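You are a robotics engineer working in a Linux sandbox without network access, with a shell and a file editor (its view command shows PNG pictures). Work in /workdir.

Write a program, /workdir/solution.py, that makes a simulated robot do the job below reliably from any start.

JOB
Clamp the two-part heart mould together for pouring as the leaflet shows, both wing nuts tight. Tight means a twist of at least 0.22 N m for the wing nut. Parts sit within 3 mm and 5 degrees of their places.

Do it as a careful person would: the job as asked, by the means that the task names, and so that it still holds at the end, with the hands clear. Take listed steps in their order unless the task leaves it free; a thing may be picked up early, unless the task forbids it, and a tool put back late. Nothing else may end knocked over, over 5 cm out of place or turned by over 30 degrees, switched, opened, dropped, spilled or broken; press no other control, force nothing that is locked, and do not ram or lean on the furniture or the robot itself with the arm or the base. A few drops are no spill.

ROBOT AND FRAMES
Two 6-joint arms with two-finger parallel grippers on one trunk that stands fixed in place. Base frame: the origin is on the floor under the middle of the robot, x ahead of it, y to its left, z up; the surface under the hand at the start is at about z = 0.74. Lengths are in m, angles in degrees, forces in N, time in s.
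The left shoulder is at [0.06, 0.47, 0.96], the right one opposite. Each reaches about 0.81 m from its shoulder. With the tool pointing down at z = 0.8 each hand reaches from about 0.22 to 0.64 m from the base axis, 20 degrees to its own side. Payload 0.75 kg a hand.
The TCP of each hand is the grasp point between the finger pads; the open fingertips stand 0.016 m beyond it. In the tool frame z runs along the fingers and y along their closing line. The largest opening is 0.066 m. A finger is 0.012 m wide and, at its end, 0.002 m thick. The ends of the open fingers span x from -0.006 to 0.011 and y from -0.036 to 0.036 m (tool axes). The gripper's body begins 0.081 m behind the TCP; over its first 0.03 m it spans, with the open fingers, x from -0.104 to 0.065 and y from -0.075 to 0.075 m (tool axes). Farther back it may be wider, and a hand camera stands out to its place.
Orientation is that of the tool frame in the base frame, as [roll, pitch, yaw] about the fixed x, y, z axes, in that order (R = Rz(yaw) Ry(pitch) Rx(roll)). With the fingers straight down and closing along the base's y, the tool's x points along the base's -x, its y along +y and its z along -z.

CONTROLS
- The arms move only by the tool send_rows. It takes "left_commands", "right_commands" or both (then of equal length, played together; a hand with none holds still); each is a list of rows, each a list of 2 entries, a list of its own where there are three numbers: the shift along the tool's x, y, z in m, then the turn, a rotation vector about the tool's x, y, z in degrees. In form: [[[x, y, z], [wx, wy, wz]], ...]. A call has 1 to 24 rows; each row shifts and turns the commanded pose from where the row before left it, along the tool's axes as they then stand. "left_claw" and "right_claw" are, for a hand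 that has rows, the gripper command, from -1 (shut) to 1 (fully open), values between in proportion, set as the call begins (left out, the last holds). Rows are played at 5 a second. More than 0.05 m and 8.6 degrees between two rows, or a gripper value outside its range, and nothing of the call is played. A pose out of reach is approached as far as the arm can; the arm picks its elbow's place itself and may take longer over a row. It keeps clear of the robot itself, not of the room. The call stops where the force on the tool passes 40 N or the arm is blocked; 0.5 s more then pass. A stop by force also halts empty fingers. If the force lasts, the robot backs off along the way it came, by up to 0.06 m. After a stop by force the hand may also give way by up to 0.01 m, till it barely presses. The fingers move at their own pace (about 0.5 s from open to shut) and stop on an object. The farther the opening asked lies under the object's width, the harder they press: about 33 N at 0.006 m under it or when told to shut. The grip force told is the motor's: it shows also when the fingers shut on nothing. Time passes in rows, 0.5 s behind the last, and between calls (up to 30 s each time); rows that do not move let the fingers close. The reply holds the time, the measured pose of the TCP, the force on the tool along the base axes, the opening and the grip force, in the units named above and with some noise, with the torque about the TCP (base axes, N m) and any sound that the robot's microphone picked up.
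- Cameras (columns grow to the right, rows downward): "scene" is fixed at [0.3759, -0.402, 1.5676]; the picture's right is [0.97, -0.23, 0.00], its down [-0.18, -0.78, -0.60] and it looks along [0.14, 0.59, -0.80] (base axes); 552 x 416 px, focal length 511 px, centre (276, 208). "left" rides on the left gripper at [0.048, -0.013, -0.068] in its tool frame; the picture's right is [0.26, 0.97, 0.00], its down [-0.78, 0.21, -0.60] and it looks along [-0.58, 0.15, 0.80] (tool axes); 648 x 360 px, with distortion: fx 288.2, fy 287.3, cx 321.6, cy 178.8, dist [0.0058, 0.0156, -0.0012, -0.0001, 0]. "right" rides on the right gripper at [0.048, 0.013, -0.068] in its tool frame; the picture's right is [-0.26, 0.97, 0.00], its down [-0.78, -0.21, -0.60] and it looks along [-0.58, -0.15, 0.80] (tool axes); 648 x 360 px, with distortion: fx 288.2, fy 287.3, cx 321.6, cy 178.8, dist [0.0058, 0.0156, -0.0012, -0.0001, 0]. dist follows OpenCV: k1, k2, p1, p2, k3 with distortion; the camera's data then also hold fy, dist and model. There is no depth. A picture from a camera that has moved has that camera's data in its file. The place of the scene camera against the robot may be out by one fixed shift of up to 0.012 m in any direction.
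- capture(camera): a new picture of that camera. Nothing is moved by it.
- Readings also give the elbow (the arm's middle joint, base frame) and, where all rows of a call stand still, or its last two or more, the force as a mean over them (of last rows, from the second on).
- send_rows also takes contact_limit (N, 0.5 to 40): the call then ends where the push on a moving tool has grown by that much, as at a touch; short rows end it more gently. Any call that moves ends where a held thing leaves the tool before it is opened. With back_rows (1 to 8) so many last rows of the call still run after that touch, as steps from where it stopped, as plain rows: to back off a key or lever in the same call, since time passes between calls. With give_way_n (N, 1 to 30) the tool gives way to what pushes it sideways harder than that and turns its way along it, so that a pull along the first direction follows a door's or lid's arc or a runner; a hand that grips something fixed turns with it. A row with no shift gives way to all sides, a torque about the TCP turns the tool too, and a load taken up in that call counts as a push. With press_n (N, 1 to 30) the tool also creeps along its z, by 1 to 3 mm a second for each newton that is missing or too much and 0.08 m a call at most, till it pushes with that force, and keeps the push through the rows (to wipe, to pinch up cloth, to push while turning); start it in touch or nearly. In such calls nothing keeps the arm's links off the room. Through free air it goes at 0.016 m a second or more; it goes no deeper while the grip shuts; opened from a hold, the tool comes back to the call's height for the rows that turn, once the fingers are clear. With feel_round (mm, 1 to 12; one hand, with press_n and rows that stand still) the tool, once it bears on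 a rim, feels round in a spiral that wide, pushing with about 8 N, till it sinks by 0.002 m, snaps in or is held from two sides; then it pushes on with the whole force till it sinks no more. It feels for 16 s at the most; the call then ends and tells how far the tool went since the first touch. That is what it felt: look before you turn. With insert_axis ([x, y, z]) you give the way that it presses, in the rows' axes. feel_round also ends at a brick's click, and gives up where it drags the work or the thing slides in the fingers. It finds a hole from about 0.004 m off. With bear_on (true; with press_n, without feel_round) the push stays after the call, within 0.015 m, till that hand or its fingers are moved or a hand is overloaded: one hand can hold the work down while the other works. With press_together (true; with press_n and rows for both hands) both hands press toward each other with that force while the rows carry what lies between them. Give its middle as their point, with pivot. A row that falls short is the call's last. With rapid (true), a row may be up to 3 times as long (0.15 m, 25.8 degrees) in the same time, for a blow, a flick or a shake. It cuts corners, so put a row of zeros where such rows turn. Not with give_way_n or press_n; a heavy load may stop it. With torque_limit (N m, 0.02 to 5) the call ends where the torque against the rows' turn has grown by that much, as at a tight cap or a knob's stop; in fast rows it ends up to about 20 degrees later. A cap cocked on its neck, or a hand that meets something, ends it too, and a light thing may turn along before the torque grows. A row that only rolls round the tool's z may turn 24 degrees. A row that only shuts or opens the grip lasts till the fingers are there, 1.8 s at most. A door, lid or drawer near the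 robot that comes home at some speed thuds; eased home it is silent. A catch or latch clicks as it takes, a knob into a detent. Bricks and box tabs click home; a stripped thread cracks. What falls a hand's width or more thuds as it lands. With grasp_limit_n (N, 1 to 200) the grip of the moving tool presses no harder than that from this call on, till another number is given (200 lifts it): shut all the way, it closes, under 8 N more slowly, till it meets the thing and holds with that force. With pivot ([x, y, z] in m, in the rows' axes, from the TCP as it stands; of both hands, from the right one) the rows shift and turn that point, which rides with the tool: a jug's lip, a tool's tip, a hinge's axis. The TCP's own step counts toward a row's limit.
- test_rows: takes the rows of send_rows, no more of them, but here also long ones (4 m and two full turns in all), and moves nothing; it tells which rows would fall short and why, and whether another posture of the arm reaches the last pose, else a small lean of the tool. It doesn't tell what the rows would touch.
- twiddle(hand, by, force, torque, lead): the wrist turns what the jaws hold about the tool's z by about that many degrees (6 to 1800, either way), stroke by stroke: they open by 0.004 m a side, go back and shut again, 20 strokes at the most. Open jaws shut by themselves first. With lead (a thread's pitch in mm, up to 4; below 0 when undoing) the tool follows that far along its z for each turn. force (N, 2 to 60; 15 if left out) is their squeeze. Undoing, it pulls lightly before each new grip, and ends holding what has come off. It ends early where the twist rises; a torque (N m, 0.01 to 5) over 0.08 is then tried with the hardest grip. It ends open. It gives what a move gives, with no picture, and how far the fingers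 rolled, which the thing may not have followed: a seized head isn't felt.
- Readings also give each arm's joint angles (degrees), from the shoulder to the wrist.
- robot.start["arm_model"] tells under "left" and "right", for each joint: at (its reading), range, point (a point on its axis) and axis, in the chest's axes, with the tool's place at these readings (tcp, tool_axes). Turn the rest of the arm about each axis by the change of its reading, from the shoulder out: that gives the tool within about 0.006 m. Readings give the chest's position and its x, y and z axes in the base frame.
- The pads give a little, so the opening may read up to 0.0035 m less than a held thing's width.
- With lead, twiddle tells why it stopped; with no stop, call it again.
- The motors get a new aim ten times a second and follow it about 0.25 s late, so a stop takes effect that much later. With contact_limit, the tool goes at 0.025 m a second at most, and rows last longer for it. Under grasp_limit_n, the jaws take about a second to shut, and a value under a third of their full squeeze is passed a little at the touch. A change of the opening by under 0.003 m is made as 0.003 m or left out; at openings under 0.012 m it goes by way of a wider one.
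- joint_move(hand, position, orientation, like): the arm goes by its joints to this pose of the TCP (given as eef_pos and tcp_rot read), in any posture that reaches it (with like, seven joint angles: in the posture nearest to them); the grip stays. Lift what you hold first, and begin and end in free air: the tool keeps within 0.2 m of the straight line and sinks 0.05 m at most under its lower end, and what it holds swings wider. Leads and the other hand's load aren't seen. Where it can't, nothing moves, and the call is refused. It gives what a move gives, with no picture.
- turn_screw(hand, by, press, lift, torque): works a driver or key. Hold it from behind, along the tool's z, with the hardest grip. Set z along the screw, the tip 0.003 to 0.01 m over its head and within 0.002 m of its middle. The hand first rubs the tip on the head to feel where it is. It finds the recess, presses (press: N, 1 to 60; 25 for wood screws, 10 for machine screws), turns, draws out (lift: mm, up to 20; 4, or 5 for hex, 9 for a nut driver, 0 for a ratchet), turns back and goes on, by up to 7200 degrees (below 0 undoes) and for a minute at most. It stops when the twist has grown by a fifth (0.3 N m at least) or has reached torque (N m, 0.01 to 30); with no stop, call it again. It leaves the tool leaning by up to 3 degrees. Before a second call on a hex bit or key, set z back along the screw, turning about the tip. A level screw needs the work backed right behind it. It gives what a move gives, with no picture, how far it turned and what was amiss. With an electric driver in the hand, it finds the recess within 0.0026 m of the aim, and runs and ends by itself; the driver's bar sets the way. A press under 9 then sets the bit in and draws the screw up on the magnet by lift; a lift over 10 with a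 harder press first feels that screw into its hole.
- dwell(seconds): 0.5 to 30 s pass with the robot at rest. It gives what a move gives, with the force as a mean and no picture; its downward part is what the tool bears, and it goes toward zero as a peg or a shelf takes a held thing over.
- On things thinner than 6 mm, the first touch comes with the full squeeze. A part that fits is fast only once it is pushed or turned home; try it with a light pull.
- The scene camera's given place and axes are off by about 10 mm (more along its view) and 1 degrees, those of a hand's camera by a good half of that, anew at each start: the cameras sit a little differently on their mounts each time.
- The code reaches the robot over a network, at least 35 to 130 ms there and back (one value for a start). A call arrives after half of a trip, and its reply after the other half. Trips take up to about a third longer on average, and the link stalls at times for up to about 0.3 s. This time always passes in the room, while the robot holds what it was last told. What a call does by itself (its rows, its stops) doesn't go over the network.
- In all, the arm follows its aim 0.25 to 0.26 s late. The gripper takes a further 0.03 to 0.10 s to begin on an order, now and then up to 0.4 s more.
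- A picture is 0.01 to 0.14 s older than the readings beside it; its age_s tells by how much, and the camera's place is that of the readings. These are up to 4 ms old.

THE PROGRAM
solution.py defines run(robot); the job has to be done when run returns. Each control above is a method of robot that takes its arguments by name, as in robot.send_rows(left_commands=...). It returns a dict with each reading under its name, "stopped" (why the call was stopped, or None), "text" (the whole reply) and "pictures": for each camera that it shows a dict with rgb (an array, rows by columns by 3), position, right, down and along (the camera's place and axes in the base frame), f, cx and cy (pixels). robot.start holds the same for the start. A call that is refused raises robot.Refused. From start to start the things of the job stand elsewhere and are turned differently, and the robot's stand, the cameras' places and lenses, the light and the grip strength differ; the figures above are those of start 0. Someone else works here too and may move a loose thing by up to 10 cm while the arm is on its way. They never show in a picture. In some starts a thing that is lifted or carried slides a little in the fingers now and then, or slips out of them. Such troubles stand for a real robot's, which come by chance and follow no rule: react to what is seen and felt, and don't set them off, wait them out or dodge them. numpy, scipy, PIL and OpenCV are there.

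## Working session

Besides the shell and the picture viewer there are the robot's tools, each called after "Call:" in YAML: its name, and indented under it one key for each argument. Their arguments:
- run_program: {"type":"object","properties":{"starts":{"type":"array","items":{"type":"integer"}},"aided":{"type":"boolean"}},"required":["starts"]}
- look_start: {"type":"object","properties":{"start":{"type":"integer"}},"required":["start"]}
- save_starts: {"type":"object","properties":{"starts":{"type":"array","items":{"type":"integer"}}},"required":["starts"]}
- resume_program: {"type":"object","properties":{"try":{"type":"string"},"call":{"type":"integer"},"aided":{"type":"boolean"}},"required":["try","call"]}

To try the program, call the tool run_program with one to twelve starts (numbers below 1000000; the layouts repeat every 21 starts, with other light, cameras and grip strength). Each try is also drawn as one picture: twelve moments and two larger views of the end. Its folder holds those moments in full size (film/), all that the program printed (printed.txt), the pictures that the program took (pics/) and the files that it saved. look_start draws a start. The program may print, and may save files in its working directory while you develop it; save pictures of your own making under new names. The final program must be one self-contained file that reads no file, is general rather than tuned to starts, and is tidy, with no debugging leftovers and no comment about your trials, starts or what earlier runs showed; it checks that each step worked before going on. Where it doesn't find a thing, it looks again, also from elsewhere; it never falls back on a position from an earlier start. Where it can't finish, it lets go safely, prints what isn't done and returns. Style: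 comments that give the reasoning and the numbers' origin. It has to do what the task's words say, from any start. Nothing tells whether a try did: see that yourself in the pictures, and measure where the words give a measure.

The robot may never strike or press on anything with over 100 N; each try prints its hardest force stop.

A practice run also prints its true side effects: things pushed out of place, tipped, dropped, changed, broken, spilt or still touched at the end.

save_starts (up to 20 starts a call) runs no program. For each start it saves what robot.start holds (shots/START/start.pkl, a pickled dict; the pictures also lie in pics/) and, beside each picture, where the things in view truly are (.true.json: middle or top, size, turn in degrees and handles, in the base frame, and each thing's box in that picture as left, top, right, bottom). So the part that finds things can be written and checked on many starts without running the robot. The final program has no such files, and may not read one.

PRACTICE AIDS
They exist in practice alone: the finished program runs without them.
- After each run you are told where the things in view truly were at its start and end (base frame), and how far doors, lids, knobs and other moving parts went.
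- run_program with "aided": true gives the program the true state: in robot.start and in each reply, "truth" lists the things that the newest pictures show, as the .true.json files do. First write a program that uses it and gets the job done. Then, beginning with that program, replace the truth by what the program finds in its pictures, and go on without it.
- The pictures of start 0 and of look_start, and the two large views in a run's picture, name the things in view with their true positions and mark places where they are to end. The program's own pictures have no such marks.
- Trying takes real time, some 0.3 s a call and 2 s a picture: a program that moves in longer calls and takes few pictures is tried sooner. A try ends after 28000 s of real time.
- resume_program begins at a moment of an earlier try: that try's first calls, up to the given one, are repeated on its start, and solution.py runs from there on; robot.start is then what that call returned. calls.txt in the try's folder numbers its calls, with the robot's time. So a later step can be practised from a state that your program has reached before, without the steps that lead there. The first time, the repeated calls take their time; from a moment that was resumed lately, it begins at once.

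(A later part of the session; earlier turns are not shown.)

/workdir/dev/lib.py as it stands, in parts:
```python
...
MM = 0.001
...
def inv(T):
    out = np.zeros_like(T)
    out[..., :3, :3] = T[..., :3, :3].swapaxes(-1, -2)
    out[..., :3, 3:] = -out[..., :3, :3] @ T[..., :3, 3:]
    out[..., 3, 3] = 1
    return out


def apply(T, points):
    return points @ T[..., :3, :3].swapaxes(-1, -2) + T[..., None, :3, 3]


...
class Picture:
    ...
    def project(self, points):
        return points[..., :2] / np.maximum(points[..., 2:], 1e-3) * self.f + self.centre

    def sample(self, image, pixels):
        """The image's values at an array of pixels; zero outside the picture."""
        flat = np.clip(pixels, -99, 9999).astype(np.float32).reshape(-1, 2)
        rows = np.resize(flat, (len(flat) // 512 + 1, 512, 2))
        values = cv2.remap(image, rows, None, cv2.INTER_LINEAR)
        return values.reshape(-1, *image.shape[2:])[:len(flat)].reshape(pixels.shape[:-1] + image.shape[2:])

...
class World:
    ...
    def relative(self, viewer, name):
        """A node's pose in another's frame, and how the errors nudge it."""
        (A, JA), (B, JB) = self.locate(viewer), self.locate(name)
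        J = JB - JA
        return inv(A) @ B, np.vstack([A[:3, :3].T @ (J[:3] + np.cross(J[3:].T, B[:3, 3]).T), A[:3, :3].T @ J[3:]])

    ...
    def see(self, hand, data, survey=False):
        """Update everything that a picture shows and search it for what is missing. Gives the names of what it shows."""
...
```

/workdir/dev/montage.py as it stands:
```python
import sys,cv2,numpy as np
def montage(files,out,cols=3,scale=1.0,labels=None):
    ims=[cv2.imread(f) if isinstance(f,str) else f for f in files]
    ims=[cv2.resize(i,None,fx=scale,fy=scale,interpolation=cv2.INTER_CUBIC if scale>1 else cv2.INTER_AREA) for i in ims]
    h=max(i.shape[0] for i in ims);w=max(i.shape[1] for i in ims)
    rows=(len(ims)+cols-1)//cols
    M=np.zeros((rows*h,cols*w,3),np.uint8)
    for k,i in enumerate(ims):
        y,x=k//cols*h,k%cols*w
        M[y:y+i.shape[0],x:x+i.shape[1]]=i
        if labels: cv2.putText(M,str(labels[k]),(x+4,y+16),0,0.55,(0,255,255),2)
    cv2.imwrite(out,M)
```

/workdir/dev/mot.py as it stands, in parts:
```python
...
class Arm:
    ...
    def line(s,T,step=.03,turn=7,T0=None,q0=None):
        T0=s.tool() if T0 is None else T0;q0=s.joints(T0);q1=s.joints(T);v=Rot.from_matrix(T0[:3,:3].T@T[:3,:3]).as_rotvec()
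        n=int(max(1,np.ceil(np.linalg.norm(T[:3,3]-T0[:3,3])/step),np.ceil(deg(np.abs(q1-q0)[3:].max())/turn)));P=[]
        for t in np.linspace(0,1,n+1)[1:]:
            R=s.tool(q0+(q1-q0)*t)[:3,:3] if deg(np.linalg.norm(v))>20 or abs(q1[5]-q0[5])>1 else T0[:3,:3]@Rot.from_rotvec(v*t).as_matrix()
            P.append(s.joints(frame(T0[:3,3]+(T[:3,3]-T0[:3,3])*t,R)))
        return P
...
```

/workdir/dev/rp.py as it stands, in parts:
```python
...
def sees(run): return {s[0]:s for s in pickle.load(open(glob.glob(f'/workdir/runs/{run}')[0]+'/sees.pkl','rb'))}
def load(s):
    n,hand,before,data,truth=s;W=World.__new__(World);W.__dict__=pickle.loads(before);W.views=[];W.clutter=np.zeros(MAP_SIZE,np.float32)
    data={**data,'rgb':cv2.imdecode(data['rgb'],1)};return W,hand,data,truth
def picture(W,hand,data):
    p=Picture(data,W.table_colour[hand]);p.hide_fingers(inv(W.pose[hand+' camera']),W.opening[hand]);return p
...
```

```bash
cd /workdir/dev; cat src/g_job.py; cat wrap.py; cat mk.py
```

```text
# ---------------------------------------------------------------- the job

class Seat:
    """A part's place: on which other part, where on it (mm), from what height it is guided, and with how much play."""

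    def __init__(self, host, x, z, entry, play, length=0):
        self.host, self.pose, self.entry, self.play, self.length = host, shift(x * MM, 0, z * MM), entry * MM, play, length * MM


SEATS = {
    "pink": Seat("base", 0, 12, 5, 0.5, 59),
    "pin 1": Seat("pink", -PIN_HOLE, 3, 11, 0.2), "pin 2": Seat("pink", PIN_HOLE, 3, 11, 0.2),
    "blue": Seat("pink", 0, 20, 17, 0.4, PIN_HOLE),
    "bar": Seat("base", 0, 50, 19, 0.5, STUD),
    # A loose nut sinks 4 mm onto its stud, until the threads meet.
    "nut 1": Seat("base", -STUD, 65, 4, 0.2), "nut 2": Seat("base", STUD, 65, 4, 0.2),
    "funnel": Seat("blue", 0, 10.2, 16, 0.4)}
BAR_TOP, PITCH = 58 * MM, 1.25 * MM
SIDE = dict(left=1, right=-1)
# x, y, z, yaw and pitch of the left hand for pictures of its half of the table. The right hand mirrors them.
SURVEY = [(0.26, 0.27, 1.0, -60, -10), (0.46, 0.26, 1.0, -60, -10), (0.36, 0.14, 1.0, 15, -10)]


class Job:
    def __init__(self, robot):
        self.world = World({h: shoulder_of(robot.start, h) for h in HANDS}, {h: mount_of(robot.start, h) for h in HANDS})
        self.arms = {hand: Arm(robot, self.world, hand) for hand in HANDS}
        self.parked, self.done = set(), []

    # ------------------------------------------------------------ looking

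    def park(self, hand):
        if hand not in self.parked:
            self.arms[hand].travel(pointing_down(0.27, 0.43 * SIDE[hand], 1.02, 0))
            self.parked.add(hand)

    def use(self, hand):
        """One hand works at a time, while the other waits out of its way."""
        self.park(HANDS[hand == "left"])
        self.parked.discard(hand)
        return self.arms[hand]

    def missing(self):
        return [name for name in THINGS[:-1] if not self.world.knows(name)]

    def viewpoint(self, place, distance, hands=HANDS, turned=0):
        """A hand and its pose for a picture of a place. `turned` picks another side to look from."""
        world, options = self.world, []
        relief, (yaw, slant) = Relief(world), rad(grid(np.arange(0, 360, 15), np.arange(0, 56, 9))).T
        for hand in hands:
            cameras = shift(*place) @ turn(2, yaw) @ turn(0, np.pi + slant) @ shift(z=-distance)
            tools = cameras @ inv(world.pose[hand + " camera"])
            cost = strain(world, hand, tools) + (lean(tools) / 40) ** 2 + ((deg(slant) - 25) / 20) ** 2
            cost += 2 * (turned > 0) * np.cos(yaw - 2.1 * turned) + 5 * (world.held(hand) is not None)
            cost[relief.gap_in_passing(tools, WIDEST, np.zeros((0, 3))) < 0.02] = np.inf
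            options.append((cost.min(), hand, tools[cost.argmin()]))
        cost, hand, tool = min(options, key=lambda option: option[0])
        return (hand, tool) if np.isfinite(cost) else None

    def look_from(self, hand, tool, survey=False):
        arm = self.use(hand)
        arm.travel(tool)
        return arm.look(survey)

    def survey(self, whole=False):
        """Look the table over until everything is found: where a thing was last, from high up, then from close by."""
        lost = [self.world.last[name][:3, 3] for name in self.missing() if name in self.world.last]
        views = [self.viewpoint(place, 0.26) for place in lost]
        views += [(hand, pointing_down(x, y * SIDE[hand], z, yaw * SIDE[hand], pitch))
                  for hand in HANDS[::-1] for x, y, z, yaw, pitch in SURVEY]
        closer = (self.viewpoint([x, y, TABLE], 0.24, turned=turned)
                  for turned in (0, 1) for y in (-0.1, -0.28, 0.08, 0.26, -0.42, 0.42) for x in (0.62, 0.46, 0.3))
        for k, view in enumerate(itertools.chain(views, closer)):
            if not self.missing() and not (whole and k < len(views)):
                break
            if view:
                self.look_from(*view, survey=True)
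                if k == len(views) - 1:
                    self.world.chart()
        self.world.chart()
        if self.missing():
            raise Trouble("not found: " + ", ".join(self.missing()))

    def confirm(self, name):
        """Look at a thing from up to three sides. Where none shows it, it counts as lost."""
        place = apply(self.world.where(name), shape_of(name).middle[None])[0]
        for turned in range(3):
            view = self.viewpoint(place, 0.15 + shape_of(name).radius, turned=turned)
            if view and name in self.look_from(*view):
                return
            if not self.world.knows(name):
                break
        else:
            self.world.forget(name)
        self.world.doubted.append((kind_of(name), place[:2]))
        raise Trouble(f"{name} is not where it was")

    # ------------------------------------------------------------ picking and placing

    def place_of(self, name):
        return self.world.where(SEATS[name].host) @ SEATS[name].pose

    def seated(self, name):
        """Within 2 mm and 3 degrees of its place, which leaves a margin to the 3 mm and 5 degrees allowed."""
        off = inv(self.place_of(name)) @ self.world.where(name)
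        askew = off[2, 2] if kind_of(name) in ROUND + ("nut",) else min(off[2, 2], abs(off[0, 0]))
        note("seated?", name, (off[:3, 3] / MM).round(1), deg(np.arccos(min(askew, 1))).round(1))  #D
        return np.linalg.norm(off[:3, 3]) < 0.002 and askew > np.cos(rad(3))

    def check_grip(self, arm, name, width):
        if abs(arm.width - width) > min(0.003, width / 2):
            self.world.forget(name)
            raise Trouble(f"{name} slipped out")

    def take(self, arm, route):
        world, name, origin = self.world, route.name, np.zeros(3)
        symmetry = inv(world.where(name)) @ route.best_turn(world.where(name), route.grasp)[0]
        world.pose[name] = world.pose[name] @ symmetry
        planned = goal = world.where(name) @ route.grasp
        arm.grip(route.opening)
        for back in (0.075, 0.03):
            arm.travel(goal @ shift(z=-back))
            if name not in arm.look():
                arm.withdraw(-arm.tool[:3, 2], [0.03])
                raise Trouble(f"{name} does not show")
            goal = world.where(name) @ route.grasp
            if np.linalg.norm(difference(goal, planned) * [1, 1, 1, 0.08, 0.08, 0.08]) > 0.018:
                raise Trouble(f"{name} has moved")
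        way, small = goal[:3, 2], route.kind in ("pin", "nut")
        arm.advance(goal @ shift(z=-0.016), PADS, way, 0.02, 0.003)
        arm.align(goal, PADS, way, 0.001 if small else 0.002)
        arm.advance(goal, PADS, way, 0.006)
        arm.align(goal, PADS, way, 0.0007 if small else 0.002)
        arm.grip(0)
        low, high = route.grip.width
        note("width", arm.width)  #D
        if low < arm.width < high:
            world.clamp(name, arm.hand)
        elif route.rough and 0.008 < arm.width < WIDEST - 0.001:
            world.attach(name, arm.hand)
            world.loosen(name, ASKEW)
        else:
            world.loosen(name, SHOVED)
            self.let_go(arm, route.opening)
            raise Trouble(f"missed {name}")
        route.width = arm.width
        arm.withdraw(-DOWN, [0.003, 0.016, 0.04] if route.kind == "pin" else [0.004, 0.035])
        self.check_grip(arm, name, route.width)

    def let_go(self, arm, opening):
        arm.grip(opening)
        arm.withdraw(-arm.tool[:3, 2], [0.004, 0.025, 0.06])

    def inspect(self, arm, route):
        """A picture tells how the part sits in the fingers now, and where its place is."""
        shown = arm.look()
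        self.check_grip(arm, route.name, route.width)
        return shown

    def set_down(self, arm, route, pose, rest):
        """Leave a part on the table, for a better grip or for the other hand."""
        world, name = self.world, route.name
        arm.travel(raised(pose @ inv(world.pose[name]), 0.035))
        self.inspect(arm, route)
        goal, point = pose @ inv(world.pose[name]), world.pose[name][:3, 3]
        arm.advance(raised(goal, 0.008), point, DOWN, 0.015, 0.003)
        arm.advance(goal, point, DOWN, 0.004, 0.0005)
        world.put(name, None, shift(*np.r_[arm.miss(goal, point)[:2], 0]) @ rest, SHOVED / 4)
        self.let_go(arm, route.opening)
        arm.look()

    def insert(self, arm, route, pose):
        world, name, seat = self.world, route.name, SEATS[route.name]
        turned = seat.pose @ inv(self.place_of(name)) @ pose

        def target():
            if not world.knows(seat.host):
                raise Trouble(f"{seat.host} is not where it was")
            return world.where(seat.host) @ turned @ inv(world.pose[name]), world.pose[name][:3, 3]

        arm.travel(raised(target()[0], max(seat.entry, STUD_TOP * MM + TABLE - pose[2, 3] if seat.length else 0) + 0.025))
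        self.inspect(arm, route)
        for _ in range(4):
            goal, point = target()
            arm.advance(raised(goal, seat.entry + 0.007), point, DOWN, 0.02, 0.002)
            self.inspect(arm, route)
            goal, point = target()
            arm.advance(raised(goal, seat.entry + 0.002), point, DOWN, 0.004)
            arm.align(goal, point, DOWN, 0.0004, seat.length)
            left = arm.advance(raised(goal, seat.entry - 0.004), point, DOWN, 0.003)
            if left < 0.0025:
                left = arm.advance(goal, point, DOWN, 0.004)
            note("left", round(left / MM, 1))  #D
            if left < 0.0025:
                break
            world.loosen(name, SLIPPED / 9)
            arm.withdraw(-DOWN, [0.003, seat.entry + 0.016 - arm.miss(goal, point)[2]])
        else:
            raise Trouble(f"{name} does not go in")
        self.check_grip(arm, name, route.width)
        spin = 8 if route.kind == "nut" else 0.5
        world.put(name, seat.host, turned if route.kind == "nut" else seat.pose, spread([seat.play, seat.play, 0.2], [0.4, 0.4, spin]))
        self.let_go(arm, route.opening)
        if name not in arm.look():
            self.confirm(name)

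    def bring(self, name):
        """One pick and one placing of a part: into its seat, or a step on the way there."""
        route = Route(self.world, name, self.place_of(name))
        note("route", name, route.hand, round(route.cost, 1), route.rough, (route.grasp[:3, 3] / MM).round(), lean(route.grasp).round())  #D
        if not np.isfinite(route.cost):
            raise Trouble(f"{name} is out of reach")
        arm = self.use(route.hand)
        if SEATS[name].length and route.direct:
            # A slab in the hand hides its place, so the empty hand looks at it first, from the posture it will have there.
            arm.travel(raised(route.best_turn(route.goals, route.grasp)[0] @ route.grasp, 0.085))
            arm.look()
        self.take(arm, route)
        self.inspect(arm, route)
        pose, rest = route.destination()
        note("destination", None if pose is None else pose[:3, 3].round(3), rest is None)  #D
        if pose is None:
            raise Trouble(f"no place for {name}")
        if rest is None:
            self.insert(arm, route, pose)
        else:
            self.set_down(arm, route, pose, rest)

    def fit(self, name):
        troubles = 0
        while True:
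            try:
                if self.missing():
                    self.survey()
                if self.world.parent[name] == SEATS[name].host and self.seated(name):
                    return
                self.bring(name)
            except Trouble as trouble:
                note("TROUBLE", trouble)  #D
                raise

    def run(self):
        steps = [("survey", lambda: self.survey(whole=True))] + [(name, lambda name=name: self.fit(name)) for name in SEATS]
        for label, step in steps:
            if label not in self.done:
                checkpoint(self, label)  #D
                step()
                self.done.append(label)
        for hand in HANDS:
            self.park(hand)


# ---- development wrapper
import pickle, time, traceback, base64, copy, zlib
np.set_printoptions(precision=2, suppress=True, linewidth=200)
OUT = open('out.txt', 'w'); DEV = dict(n=0, t=0, truth={}, log=[], sees=[], t0=time.time())
NAME = {'clamp base': 'base', 'pink mould half': 'pink', 'blue mould half': 'blue', 'clamp bar': 'bar', 'parts block': 'block', 'pouring funnel': 'funnel', 'wing nut': 'nut', 'core pin': 'pin'}
CEN = dict(base=34.5, pink=10, blue=9, bar=4, block=10, funnel=25, nut=10.5, pin=17)
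def note(*a): print(f"{DEV['n']:4d}", *[[round(float(x), 2) for x in v] if isinstance(v, list) and v and isinstance(v[0], float) else v for v in a], file=OUT, flush=True)
def state(job):
    views, job.world.views = job.world.views, []; pic = job.world.__dict__.pop('picture', None)
    s = dict(job={k: v for k, v in job.__dict__.items() if k not in ('arms', 'world')}, world=job.world.__dict__, n=DEV['n'],
             arms={h: {k: ({a: b for a, b in v.items() if a not in ('pictures', 'truth', 'arm_model')} if k == 'reply' else v) for k, v in a.__dict__.items() if k not in ('robot', 'world')} for h, a in job.arms.items()})
    s = pickle.dumps(s); job.world.views = views; return zlib.compress(s)
def checkpoint(job, label):
    note('=====', label, f"t={DEV['t']} real={time.time() - DEV['t0']:.0f}"); open(f"cp_{DEV['n']}.pkl", 'wb').write(state(job))
    if label == STOP_AT: raise KeyboardInterrupt
class Rec:
    def __init__(s, robot): s.r = robot; s.start = robot.start; s.Refused = robot.Refused
    def __getattr__(s, name):
        def f(**k):
            rep = getattr(s.r, name)(**k); DEV['n'] += 1; DEV['t'] = rep.get('t', DEV['t'])
            if 'truth' in rep and name == 'capture': DEV['truth'] = rep['truth']
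            ex = [l for l in rep['text'].split('\n') if not l.startswith(('t:', 'left_', 'right_', 'chest', 'left j', 'right j', 'taken', 'stopped'))]
            if ex: note('  TEXT', ex)
            DEV['log'].append((DEV['n'], name, k, {a: b for a, b in rep.items() if a not in ('pictures', 'text')}))
            return rep
        return f
def errors(W, names):
    out = {}
    for n in names:
        k = kind_of(n); C = [t for t in DEV['truth'] if NAME.get(t['name']) == k]
        if not C or not W.knows(n): continue
        T = W.where(n); c = apply(T, np.array([[0, 0, CEN[k] * MM]]))[0]; t = min(C, key=lambda t: np.linalg.norm(c - t['centre']))
        out[n] = np.r_[(c - t['centre']) * 1e3, 0 if k in ROUND else (deg(np.arctan2(T[1, 0], T[0, 0])) - t['yaw'] + 90) % 180 - 90, deg(np.arccos(min(T[2, 2], 1))) - t['tilt']]
    return out
_see = World.see
def see(W, hand, data, survey=False):
    before = pickle.dumps({k: v for k, v in W.__dict__.items() if k not in ('views', 'bare', 'clutter', 'picture')})
    shown = _see(W, hand, data, survey); pic = W.picture; n = DEV['n']
    DEV['sees'].append((n, hand, before, {**data, 'rgb': cv2.imencode('.png', data['rgb'])[1]}, DEV['truth']))
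    sc = 1.5; im = cv2.resize(np.clip(pic.rgb[..., ::-1] * (.6 + .4 * pic.clear[..., None]), 0, 255).astype(np.uint8), None, fx=sc, fy=sc, interpolation=cv2.INTER_CUBIC)
    for m, s in pic.sightings.items():
        if s.count:
            for u, w in zip(*s.marks): cv2.circle(im, tuple(np.round(((u + .5) * sc - .5) * 8).astype(int)), 7, (0, 255, 0) if w > .5 else (0, 0, 255), -1, cv2.LINE_AA, 3)
            u = s.marks[0].mean(0) * sc; cv2.putText(im, f'{m} {s.support:.2f}', (int(u[0]) - 20, int(u[1]) - 15), 0, .6, (0, 255, 255) if s.trusted() else (0, 0, 255), 2)
    cv2.putText(im, f'{n} {hand}', (4, 22), 0, .8, (255, 255, 255), 2); cv2.imwrite(f'v{n:04d}.jpg', im, [cv2.IMWRITE_JPEG_QUALITY, 88])
    E = errors(W, shown); F = getattr(W, 'focus', ())
    note('  see', hand[0], ' '.join(f"{m}{'' if s.trusted() else '!'}{'^' if W.parent.get(m) in HANDS else ''}:{s.support:.2f}/{s.count}" + (str(E[m].round(1)) if m in E and (m in F or np.abs(E[m][:3]).max() > 12) else '') for m, s in pic.sightings.items() if s.count and (m in F or survey or not s.trusted() and s.count > 30)))
    return shown
World.see = see
_bring = Job.bring
def bring(job, name): job.world.focus = (name, SEATS[name].host); return _bring(job, name)
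Job.bring = bring
def run(robot):
    r = Rec(robot)
    try:
        if RESUME is None: job = Job(r)
        else:
            s = pickle.loads(zlib.decompress(base64.b64decode(RESUME))); job = Job.__new__(Job); job.__dict__ = s['job']; job.world = World.__new__(World); job.world.__dict__ = s['world']; job.arms = {}; DEV['n'] = s['n']
            for h in HANDS: a = job.arms[h] = Arm.__new__(Arm); a.__dict__ = s['arms'][h]; a.robot, a.world = r, job.world
        MAIN(job)
    except KeyboardInterrupt: pass
    except Exception: note(traceback.format_exc()); print(traceback.format_exc()[-300:])
    finally:
        note('END', f"t={DEV['t']} real={time.time() - DEV['t0']:.0f}"); pickle.dump(DEV['log'], open('log.pkl', 'wb')); pickle.dump(DEV['sees'], open('sees.pkl', 'wb'))
def MAIN(job): job.run()
#!/usr/bin/env python3
# mk.py [stop=label] [resume=run:call] [extra=file]
import sys,glob,base64
o=dict(a.split('=',1) for a in sys.argv[1:])
src=''.join(open(f).read() for f in sorted(glob.glob('/workdir/dev/src/*.py')))
open('/workdir/dev/lib.py','w').write(src+'\ndef note(*a): pass\ndef checkpoint(*a): pass\n')
res=None
if 'resume' in o:
    run,call=o['resume'].split(':');res=base64.b64encode(open(glob.glob(f'/workdir/runs/{run}*')[0]+f'/cp_{call}.pkl','rb').read()).decode()
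open('/workdir/solution.py','w').write(src+open('/workdir/dev/wrap.py').read()+(open(o['extra']).read() if 'extra' in o else '')+f"\nSTOP_AT={o.get('stop')!r}\nRESUME={res!r}\n")
```

```bash
cd /workdir/dev; cat rp.py mo.py lg.py tp.py t1.py; ls ../runs | tail -30; cat ../runs/031_start10/out.txt | head -150
```

```text
# offline replay helpers
from lib import *
import pickle,glob
from montage import montage
np.set_printoptions(precision=2,suppress=True,linewidth=200)
def sees(run): return {s[0]:s for s in pickle.load(open(glob.glob(f'/workdir/runs/{run}')[0]+'/sees.pkl','rb'))}
def load(s):
    n,hand,before,data,truth=s;W=World.__new__(World);W.__dict__=pickle.loads(before);W.views=[];W.clutter=np.zeros(MAP_SIZE,np.float32)
    data={**data,'rgb':cv2.imdecode(data['rgb'],1)};return W,hand,data,truth
def picture(W,hand,data):
    p=Picture(data,W.table_colour[hand]);p.hide_fingers(inv(W.pose[hand+' camera']),W.opening[hand]);return p
def overlay(p,items,box=None,sc=3):
    x0,y0,x1,y1=box or (0,0,648,360)
    im=cv2.resize(np.clip(p.rgb[y0:y1,x0:x1,::-1],0,255).astype(np.uint8),None,fx=sc,fy=sc,interpolation=cv2.INTER_CUBIC)
    for shape,T,col in items:
        P,N,K,V=contour(shape,T,p)
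        for u in p.project(apply(T,P))[V]: cv2.circle(im,tuple(np.round(((u-[x0,y0]+.5)*sc-.5)*8).astype(int)),8,col,-1,cv2.LINE_AA,3)
    return im
import sys,cv2,glob
from montage import montage
d=glob.glob('/workdir/runs/'+sys.argv[1])[0]
ims=[cv2.imread(f'{d}/v{int(n):04d}.jpg') for n in sys.argv[2:]]
montage(ims,'/workdir/view/a.png',2 if len(ims)<=6 else 3,.9 if len(ims)<=4 else .75 if len(ims)<=6 else .6)
from rp import *
import sys
SH={'left':shift(.06,.47,.96),'right':shift(.06,-.47,.96)}
MIR={'left':np.array([-1,1,1,-1,1,-1]),'right':np.ones(6)}
def calls(run):
    L=pickle.load(open(glob.glob(f'/workdir/runs/{run}')[0]+'/log.pkl','rb'));out=[];h=None;cmd={}
    for n,name,k,r in L:
        if name=='capture': continue
        if name=='joint_move': h=k['hand'];cmd[h]=np.delete(k['like'],2)*MIR[h]
        if name=='send_rows': h='left' if 'left_commands' in k else 'right'
        if h is None: continue
        T=tool_reading(r,h);q=deg(inverse(inv(SH[h])@T)[0]);m,hw=friction_band(rad(q))
        out.append(dict(n=n,name=name,h=h,cmd=cmd.get(h),q=q,T=T,t=r['t'],mid=deg(m),half=deg(hw),r=r,k=k))
    return out
if __name__=='__main__':
    C=calls(sys.argv[1]);a,b=map(int,sys.argv[2:4])
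    for p,c in zip(C,C[1:]):
        if a<=c['n']<=b: print(c['n'],c['name'][:5],f"{c['t']-p['t']:.1f}s",'dcmd',(c['cmd']-p['cmd']).round(2),'dq',(c['q']-p['q']).round(2),'band',((c['cmd']-c['q']-c['mid'])/c['half']).round(1),'dp',((c['T']-p['T'])[:3,3]*1e3).round(1))
import json,time,sys
from lib import *
np.set_printoptions(precision=2,suppress=True,linewidth=170)
SH={'left':shift(.06,.47,.96),'right':shift(.06,-.47,.96)}
NAME={'clamp base':'base','pink mould half':'pink','blue mould half':'blue','clamp bar':'bar','parts block':'block','pouring funnel':'funnel','wing nut':'nut','core pin':'pin','clamp bar rest':'rest'}
LAY=json.load(open('layouts2.json'))
def world(l):
    W=World(SH,{h:np.eye(4) for h in HANDS});cnt={}
    free=np.zeros(MAP_SIZE,bool);free[80:365,100:]=True;free[80:420,100:250]=True;yb=min([t['centre'][1]-.015 for t in LAY[str(l)] if 'cott' in t['name']]+[.6]);free[220:,int((yb+.7)/CELL):]=False
    for t in LAY[str(l)]:
        k=NAME.get(t['name'])
        if not k: continue
        cnt[k]=cnt.get(k,0)+1;n=f'{k} {cnt[k]}' if k in('nut','pin') else k
        T=on_table(*t['centre'][:2],rad(t['yaw']));T=T@RESTS['nut'][0] if k=='nut' else raised(T,t['foot_top_z'][0]-TABLE)
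        W.put(n,None,T,spread(1,1))
    W.clutter=(~free*np.minimum(.04+1.8*cv2.distanceTransform((~free).astype(np.uint8),cv2.DIST_L2,5)*CELL,.28)).astype(np.float32);W.clutter[:110]=np.minimum(W.clutter[:110],.04);return W
GOAL={'pink':shift(z=.012),'pin 1':shift(-.031,0,.015),'pin 2':shift(.031,0,.015),'blue':shift(z=.032),'bar':shift(z=.05),'nut 1':shift(-.078,0,.065),'nut 2':shift(.078,0,.065),'funnel':shift(z=.042)}
ALL=len(sys.argv)<5
def desc(W,h,T): q,d=W.joints_for(h,T);return f"{lean(T):.0f}°{d:.2f}"
for l in (map(int,sys.argv[1:]) if sys.argv[1:] else range(21)):
    W=world(l);out=[];t0=time.time()
    for n,g in GOAL.items():
        if not W.knows(n) or W.parent[n]: continue
        G=W.where('base')@g;txt=n+':'
        for i in range(5):
            R=Route(W,n,G)
            if not np.isfinite(R.cost): T=W.where(n);txt+=' IMPOSSIBLE '+str([(round(float(np.linalg.norm(v)),3),round(deg(np.arccos(abs(v@T[:2,0])/np.linalg.norm(v))))) for v in [T[:2,3]-SH[h][:2,3] for h in HANDS]]);break
            if i==0: txt+=f'[{R.cost:.0f}]'
            A,_=R.best_turn(W.where(n),R.grasp);txt+=f' {R.hand[0].upper()}{"*"+str((R.grasp[:3,3]*1e3).round())+str(deg(np.arcsin(R.grasp[[0,2],1])).round()) if R.rough else ""} '+desc(W,R.hand,A@R.grasp)
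            W.moved(R.hand,W.joints_for(R.hand,A@R.grasp)[0]);W.put(n,None,A,spread(1,1));W.clamp(n,R.hand) if not(R.rough and n[0]=='n') else W.attach(n,R.hand)
            B,rest=R.destination()
            if B is None: txt+=' NOWHERE IMP';break
            txt+='>'+desc(W,R.hand,B@inv(W.pose[n]))
            if rest is None: break
            txt+=f'(t{deg(np.arccos(rest[2,2])):.0f})';W.put(n,None,rest,spread(1,1))
        W.put(n,None,G,spread(1,1));out.append(txt) if 'IMP' in txt or '*' in txt or ALL else 0
    print(l,f'{time.time()-t0:.0f}s',' | '.join(out),flush=True)
from rp import *
out=[]
for run,ns in (('031_start10',[14,23]),('031_start6',[38])):
    S=sees(run)
    for n in ns:
        W,h,d,t=load(S[n]);W.see(h,d);p=picture(W,h,d);T=W.relative(h+' camera','base')[0]
        g=np.stack(np.meshgrid(np.arange(-100,100,.2),np.arange(50,-50,-.2)),-1)*MM
        im=p.sample(p.rgb,p.project(apply(T,np.dstack([g,np.full(g.shape[:2],.017)]))))
        im=np.clip(im[...,::-1],0,255).astype(np.uint8).copy()
        for x in range(-90,100,10): cv2.line(im,(500+x*5,245),(500+x*5,255),(0,0,255));cv2.putText(im,str(x),(490+x*5,270),0,.35,(0,0,255))
        for y in range(-40,50,10): cv2.line(im,(495,250-y*5),(505,250-y*5),(0,0,255))
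        out.append(im);print(inv(T)[:3,3])
cv2.imwrite('/workdir/view/a.png',np.vstack(out[1:]))
W,h,d,t=load(S[1533]);W.see(h,d);R=Route(W,'pin 2',W.where('pink')@SEATS['pin 2'].pose);R.hand='right';pose,_=R.destination();print(deg(W.joints_for('right',raised(pose@inv(W.pose['pin 2']),.036))[0]))
014_start5
015_start10
015_start6
016_start6
017_start6
018_start6
019_start6
020_start6
021_start6
022_start6
024_start6
025_start6
026_start6
027_start6
028_start6
029_start6
030_start42
030_start44
030_start45
030_start46
030_start49
030_start50
030_start53
030_start54
030_start55
030_start56
030_start58
030_start61
031_start10
031_start6
   0 ===== survey t=0 real=0
   0 travel 1 0.012
   1 travel 1 0.012
   4   see r base:0.86/136 bar:0.78/132 nut 1:0.77/50 nut 2:0.83/42
   4 travel 1 0.012
   7   see r base!:0.99/14 bar:0.75/192 nut 1:0.65/51 nut 2:0.87/62 block:0.99/178 funnel:0.67/124
   7 travel 1 0.012
  10   see r base:0.88/64 bar!:0.64/21 block:0.98/164 funnel:0.66/119 pin 1:0.95/19 pin 2:0.94/18 nut 1:0.77/69 nut 2:0.62/58
  10 travel 1 0.012
  11 travel 1 0.012
  14   see l base:0.83/144 bar:0.84/174 block:0.99/23 nut 1:0.64/36 pink:0.99/133
  14 travel 1 0.012
  17   see l base!:0.98/14 pink:0.98/155 bar:0.81/206 block:0.97/141 funnel:0.87/31 pin 1:0.83/17 pin 2:0.94/16 nut 2!:0.79/13 blue:0.97/182
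  17 travel 1 0.012
  20   see l base:0.84/88 pink:0.99/129 blue:0.77/163 bar:0.87/78
  20 ===== pink t=22.5 real=30
  20 route pink left 0.0 False [ 3.  0. 24.] 0.0
  20 travel 1 0.012
  23   see l base:0.89/121[-1.5  1.   0.3  0.3  0.1]
  23 travel 1 0.012
  26   see l pink:0.98/145[-1.9  0.7  0.1  0.4  0. ]
  26 travel 1 0.012
  29   see l pink:0.97/157[-1.8  0.5  0.1  0.4  0. ]
  30   advance [(0.8, 0.6, -0.2)]
  30   align [1.0]
  33   advance [(0.5, 0.9, 8.7), (-0.0, 0.2, 2.0), (0.7, -0.4, -0.1)]
  33   align [0.8]
  34 width 0.054
  38   see l pink^:0.86/141[-1.1  2.6 -1.9  0.3  0.6]
  38 destination [0.33 0.02 0.75] True
  38 travel 3 0.012
  43   see l pink^:0.85/141[-1.1 -3.1 -1.7  0.2 -0.5]
  47   advance [(-0.7, 0.2, 45.9), (-0.0, 0.4, 24.1), (0.3, 0.6, 2.6), (-0.3, 0.5, -1.5)]
  49   see l base:0.89/72[-1.9  0.7  0.2  0.3  0.1] pink^:0.84/141[-1.3 -3.2 -1.6  0.3  0.4] nut 1!:0.43/77
  50   advance [(-0.9, 0.5, -2.1)]
  59   align [1.1, 1.1, 1.0, 1.1, 0.8, 0.8, 0.8, 2.0, 1.5]
  60   advance [(0.3, 0.4, 0.9)]
  63   advance [(0.4, 0.2, 1.9), (0.4, -0.0, 1.8), (0.4, -0.2, 1.8)]
  63 left 1.8
  69   see l base:0.87/123[-1.9  0.9  0.1  0.3  0.1] pink:0.98/149[-2.6  0.6  0.9  0.2  0.3]
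  69 seated? pink [ 4.3 -0.6  4.3] 3.3
  69 route pink left 0.0 False [ 3.  0. 24.] 0.0
  69 travel 1 0.012
  72   see l base:0.91/122[-2.   0.9  0.1  0.3  0.1] pink:0.99/139[-2.6  0.8  1.   0.2  0.3]
  72 travel 1 0.012
  75   see l base:0.91/124[-2.   0.9  0.1  0.3  0.1] pink:0.99/143[-2.6  0.9  1.1  0.2  0.2]
  75 travel 1 0.012
  78   see l base:0.86/119[-2.   0.9  0.   0.3  0.1] pink:0.97/155[-2.7  0.9  1.1  0.2  0.2]
  79   advance [(-1.3, -0.7, -0.7)]
  79   align [1.5]
  82   advance [(0.2, -0.6, 9.2), (0.0, -0.5, 3.1), (0.7, 0.2, -0.5)]
  82   align [0.8]
  83 width 0.054
  87   see l base:0.52/28[-2.1  0.9 -0.   0.3  0.1] pink^:0.84/137[-2.4  1.2 -0.7 -0.3 -1. ]
  87 destination [0.33 0.02 0.75] True
  87 travel 2 0.012
  91   see l pink^:0.86/140[-3.7  2.5 -1.1 -0.1 -0.2]
  95   advance [(-0.6, 0.3, 45.1), (0.1, -0.1, 23.9), (-0.0, 0.7, 2.6), (0.3, 0.3, -1.9)]
  97   see l base:0.79/75[-2.2  1.1 -0.   0.3  0.1] pink^:0.83/140[-2.9  3.1 -1.1  0.3  0.5]
  99   advance [(0.9, -0.6, 2.7), (0.5, 0.1, 0.4)]
 108   align [0.5, 0.5, 0.6, 0.5, 0.7, 0.5, 0.5, 0.8, 0.6]
 111   advance [(0.1, -0.3, 3.5), (0.2, -0.4, 2.1), (0.5, -0.7, 0.9)]
 114   advance [(0.5, -0.8, 1.9), (0.5, -0.9, 1.9), (0.6, -1.0, 1.8)]
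 114 left 1.8
 120   see l base:0.87/128[-2.3  1.1 -0.   0.3  0.1] pink:0.92/158[-2.3  0.3  1.1  0.4  0.1]
 120 seated? pink [-5.4 -0.6  4.6] 3.1
 120 route pink left 0.0 False [ 3.  0. 24.] 0.0
 120 travel 1 0.012
 123   see l base:0.91/114[-2.3  1.2 -0.   0.4  0.1] pink:0.98/146[-2.3  0.8  0.7  0.4 -0. ]
 123 travel 1 0.012
 126   see l base:0.90/112[-2.3  1.2 -0.   0.4  0.1] pink:0.97/144[-2.3  0.9  0.7  0.3 -0. ]
 126 travel 1 0.012
 129   see l base:0.89/106[-2.3  1.2 -0.1  0.4  0.1] pink:0.96/156[-2.3  1.   0.7  0.3 -0.1]
 130   advance [(0.7, 0.2, -0.7)]
 130   align [0.8]
 132   advance [(-0.6, 2.7, 6.3), (0.6, -1.1, 1.0)]
 132   align [1.3]
 133 width 0.054
 137   see l pink^:0.85/137[-1.7 -1.7 -1.6  0.5 -0.1]
 137 destination [0.33 0.02 0.75] True
 137 travel 1 0.012
 140   see l pink^:0.84/137[-2.4 -1.5 -1.7  0.4  0.3]
 144   advance [(-1.2, 0.0, 47.1), (-1.0, 0.3, 25.1), (-0.9, 0.5, 3.4), (-0.8, 1.1, -2.6)]
 146   see l base:0.73/93[-3.3  1.2 -0.1  0.4  0.1] pink^:0.83/138[-2.1 -2.2 -1.3  0.4  0.5] nut 1!:0.43/77
 148   advance [(-0.1, -0.7, 1.5), (-0.7, 1.0, -1.4)]
 157   align [1.2, 0.9, 0.6, 1.8, 2.6, 0.4, 0.5, 0.8, 1.1]
 159   advance [(-0.2, -0.2, 1.9), (0.2, -0.4, 0.7)]
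 162   advance [(0.2, -0.5, 1.7), (0.2, -0.5, 1.7), (0.3, -0.6, 1.6)]
 162 left 1.6
 168   see l base:0.86/124[-3.3  1.2 -0.1  0.4  0.1] pink:0.97/153[-2.7  0.7  0.9  0.4  0.3]
 168 seated? pink [ 3.1 -0.7  4.5] 3.2
 168 route pink left 0.0 False [ 3.  0. 24.] 0.0
 168 travel 1 0.012
 171   see l base:0.90/121[-3.2  1.2 -0.1  0.4  0.1] pink:0.99/139[-2.7  0.8  1.   0.4  0.2]
 171 travel 1 0.012
 174   see l base:0.90/123[-3.2  1.2 -0.1  0.4  0.1] pink:0.99/143[-2.7  0.9  1.1  0.4  0.2]
 174 travel 1 0.012
 177   see l base:0.86/117[-3.2  1.1 -0.1  0.4  0.1] pink:0.97/156[-2.7  0.9  1.1  0.4  0.2]
 178   advance [(-0.9, -1.0, -0.6)]
 178   align [1.4]
 181   advance [(-0.7, -0.9, 8.9), (-0.3, -0.6, 2.5), (-0.5, -0.2, -0.9)]
 181   align [0.6]
 182 width 0.054
 186   see l base:0.77/34[-3.3  1.1 -0.1  0.4  0.1] pink^:0.82/136[-2.7  1.  -0.4  0.2 -0.6]
 186 destination [0.33 0.02 0.75] True
 186 travel 2 0.012
 190   see l pink^:0.86/142[-4.   3.5 -1.  -0.3  0.2]
 193   advance [(-1.0, 1.7, 38.1), (0.0, 0.4, 16.8), (-0.7, 0.2, -1.3)]
 195   see l base:0.70/94[-3.3  1.2 -0.1  0.4  0.1] pink^:0.81/142[-3.1  2.9 -1.7  0.4  0.1]
 196   advance [(-1.0, 1.1, -1.8)]
 205   align [1.5, 1.1, 1.5, 1.1, 1.1, 0.8, 0.7, 1.1, 1.0]
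 208   advance [(0.7, -1.2, 2.2), (0.4, -1.0, 1.1), (0.5, -1.0, 0.8)]
 211   advance [(0.6, -1.0, 1.8), (0.6, -1.0, 1.8), (0.6, -1.1, 1.8)]
 211 left 1.8
 217   see l base:0.83/125[-3.3  1.2 -0.1  0.4  0.1] pink:0.87/145[-3.3  0.2  0.8  0.4  0. ]
 217 seated? pink [-5.6 -0.6  4.5] 3.1
 217 route pink left 0.0 False [ 3.  0. 24.] 0.0
 217 travel 1 0.012
 220   see l base:0.92/115[-3.3  1.3 -0.1  0.4  0.1] pink:0.97/150[-3.2  0.6  0.6  0.4  0. ]
 220 travel 1 0.012
 223   see l base:0.91/112[-3.3  1.3 -0.1  0.4  0.1] pink:0.98/144[-3.3  0.7  0.7  0.4  0. ]
 223 travel 1 0.012
 226   see l base:0.88/105[-3.3  1.3 -0.1  0.4  0.1] pink:0.96/157[-3.3  0.7  0.8  0.4 -0.1]
 227   advance [(-0.0, 0.9, -1.0)]
 227   align [0.9]
 230   advance [(0.5, 0.1, 8.5), (0.1, -0.7, 1.7), (0.7, -0.3, -0.1)]
 230   align [0.7]
 231 width 0.054
 235   see l pink^:0.73/137[-2.9  1.6 -0.2 -0.1  1.2]
 235 destination [0.33 0.02 0.75] True
 235 travel 3 0.012
 240   see l pink^:0.74/137[-4.1  1.4 -0.7 -0.7 -0.6]
 244   advance [(-0.2, 0.2, 46.0), (-0.3, 1.1, 24.1), (-0.7, 0.1, 2.6), (-0.6, 0.5, -1.9)]
 246   see l base:0.85/72[-3.4  1.3 -0.1  0.4  0.1] pink^:0.83/140[-3.9  3.2 -1.7 -0.3 -0.3]
 247   advance [(0.1, 1.9, -1.4)]
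 256   align [1.9, 1.2, 1.6, 0.5, 0.5, 0.5, 0.5, 0.4, 0.4]
 260   advance [(0.2, -0.0, 1.2), (0.2, -0.1, 1.3), (0.3, -0.2, 1.3), (0.3, -0.3, 1.2)]
 263   advance [(0.3, -0.4, 2.2), (0.6, -0.3, 2.2), (0.5, -0.4, 2.2)]
 263 left 2.2
 269   see l base:0.86/123[-3.4  1.3 -0.1  0.4  0.1] pink:0.94/145[-3.4  0.8  1.   0.4  0. ]
 269 seated? pink [-5.1 -0.6  4.7] 3.1
 269 route pink left 0.0 False [ 3.  0. 24.] 0.0
 269 travel 1 0.012
 272   see l base:0.92/115[-3.4  1.3 -0.1  0.4  0.1] pink:0.98/150[-3.4  1.2  0.8  0.5  0. ]
 272 travel 1 0.012
 275   see l base:0.89/125[-3.4  1.4 -0.1  0.4  0. ] pink:0.91/150[-3.4  1.2  0.8  0.4  0. ]
 275 travel 1 0.012
 278   see l base:0.88/126[-3.4  1.4 -0.1  0.4  0. ] pink:0.95/161[-3.4  1.   0.9  0.4  0. ]
 279   advance [(0.3, 0.3, -0.9)]
 279   align [0.4]
```

```bash
cd /workdir/dev; OMP_NUM_THREADS=1 python3 mo.py 031_start10 23 29 38 49; ls ../runs/031_start10 | head; ls ../start0/pics
```

```text
calls.txt
cp_0.pkl
cp_20.pkl
cp_411.pkl
cp_449.pkl
cp_517.pkl
film
film.png
log.pkl
out.txt
000_left.json
000_left.png
000_right.json
000_right.png
000_scene.json
000_scene.png
```

View /workdir/start0/pics/000_scene.png

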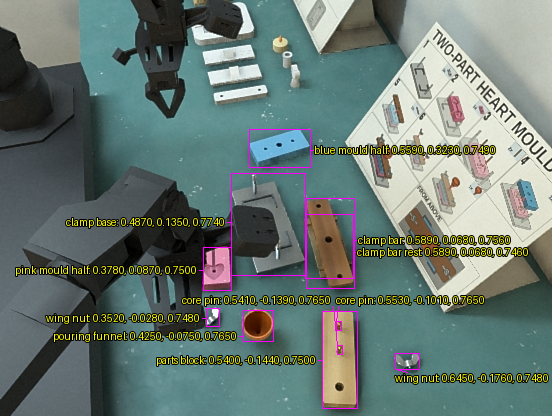

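View /workdir/view/a.png

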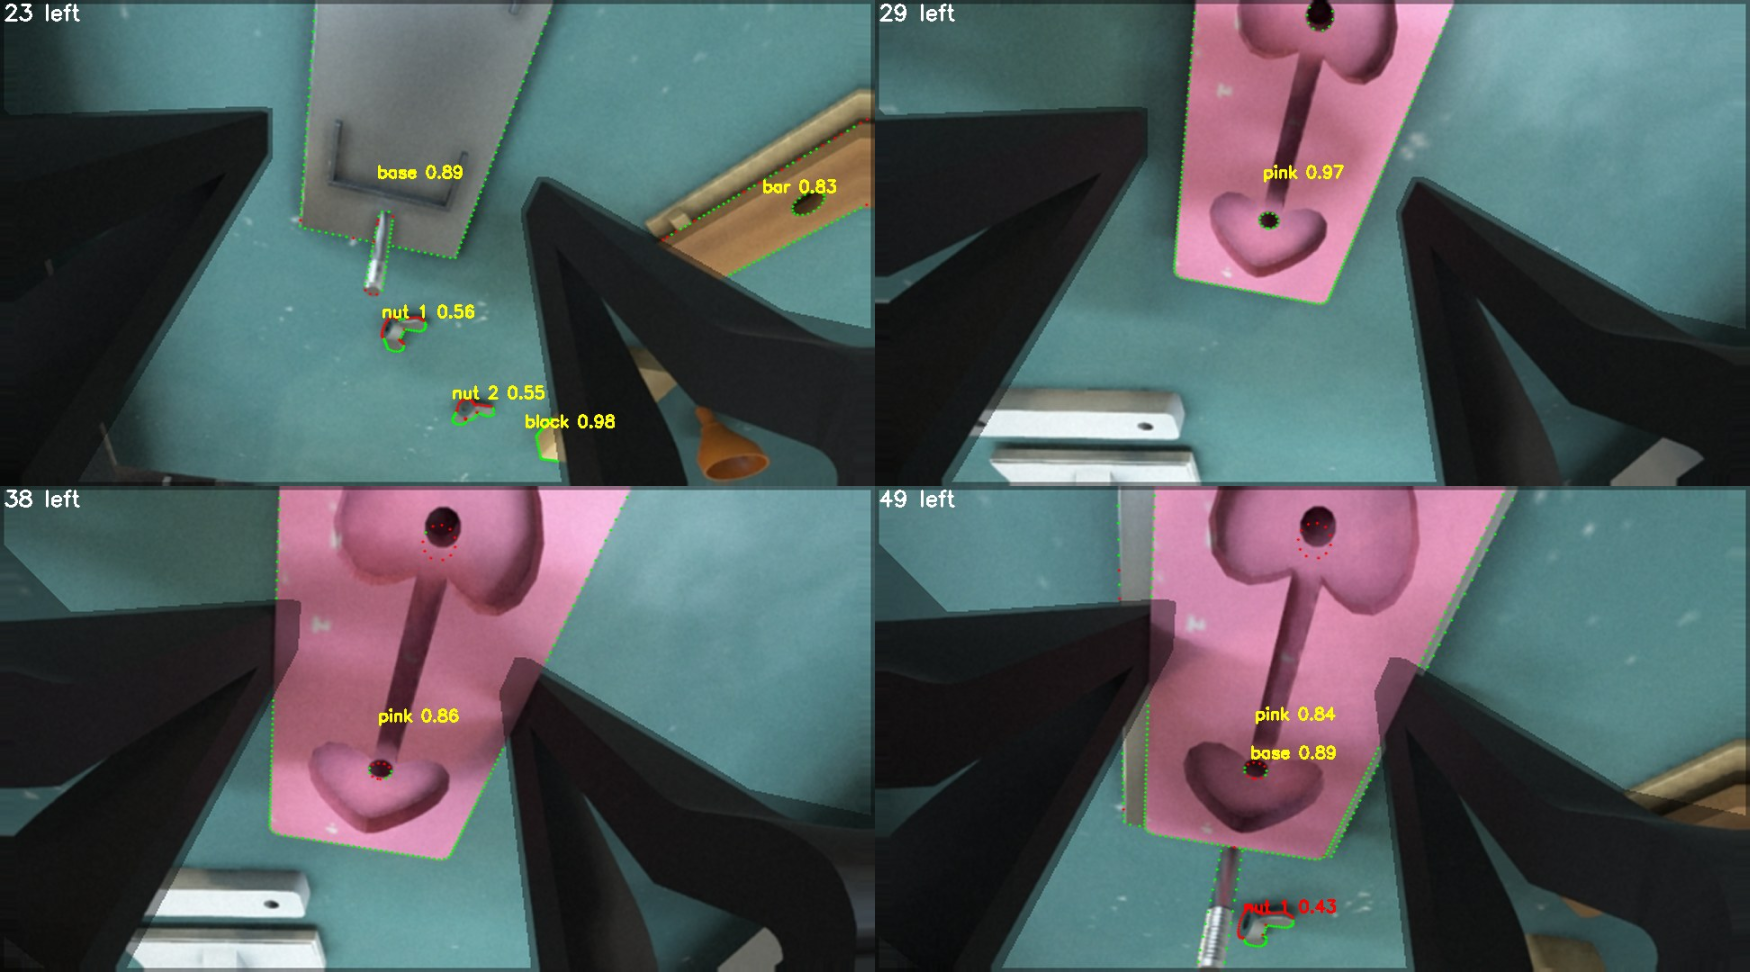

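```bash
cd /workdir/dev; cat > t1.py <<'E'
from rp import *
out=[]
for run,ns in (('031_start10',[23]),):
    S=sees(run)
    for n in ns:
      W,h,d,t=load(S[n]);W.see(h,d);p=picture(W,h,d);T=W.relative(h+' camera','base')[0]
      for z in (.012,.017):
        g=np.stack(np.meshgrid(np.arange(-100,100,.125),np.arange(40,-40,-.125)),-1)*MM
        im=p.sample(p.rgb,p.project(apply(T,np.dstack([g,np.full(g.shape[:2],z)]))))
        im=np.clip(im[...,::-1]*1.5,0,255).astype(np.uint8).copy()
        for x in range(-90,100,10): cv2.line(im,(800+x*8,315),(800+x*8,325),(0,0,255));cv2.putText(im,str(x),(790+x*8,340),0,.45,(0,0,255))
        for y in range(-40,50,10):
            for x in(-50,50): cv2.line(im,(795+x*8,320-y*8),(805+x*8,320-y*8),(0,0,255))
        out.append(im);print(inv(T)[:3,3])
cv2.imwrite('/workdir/view/a.png',np.vstack(out))
E
OMP_NUM_THREADS=1 python3 t1.py
```

```text
[0.04 0.   0.19]
[0.04 0.   0.19]
```

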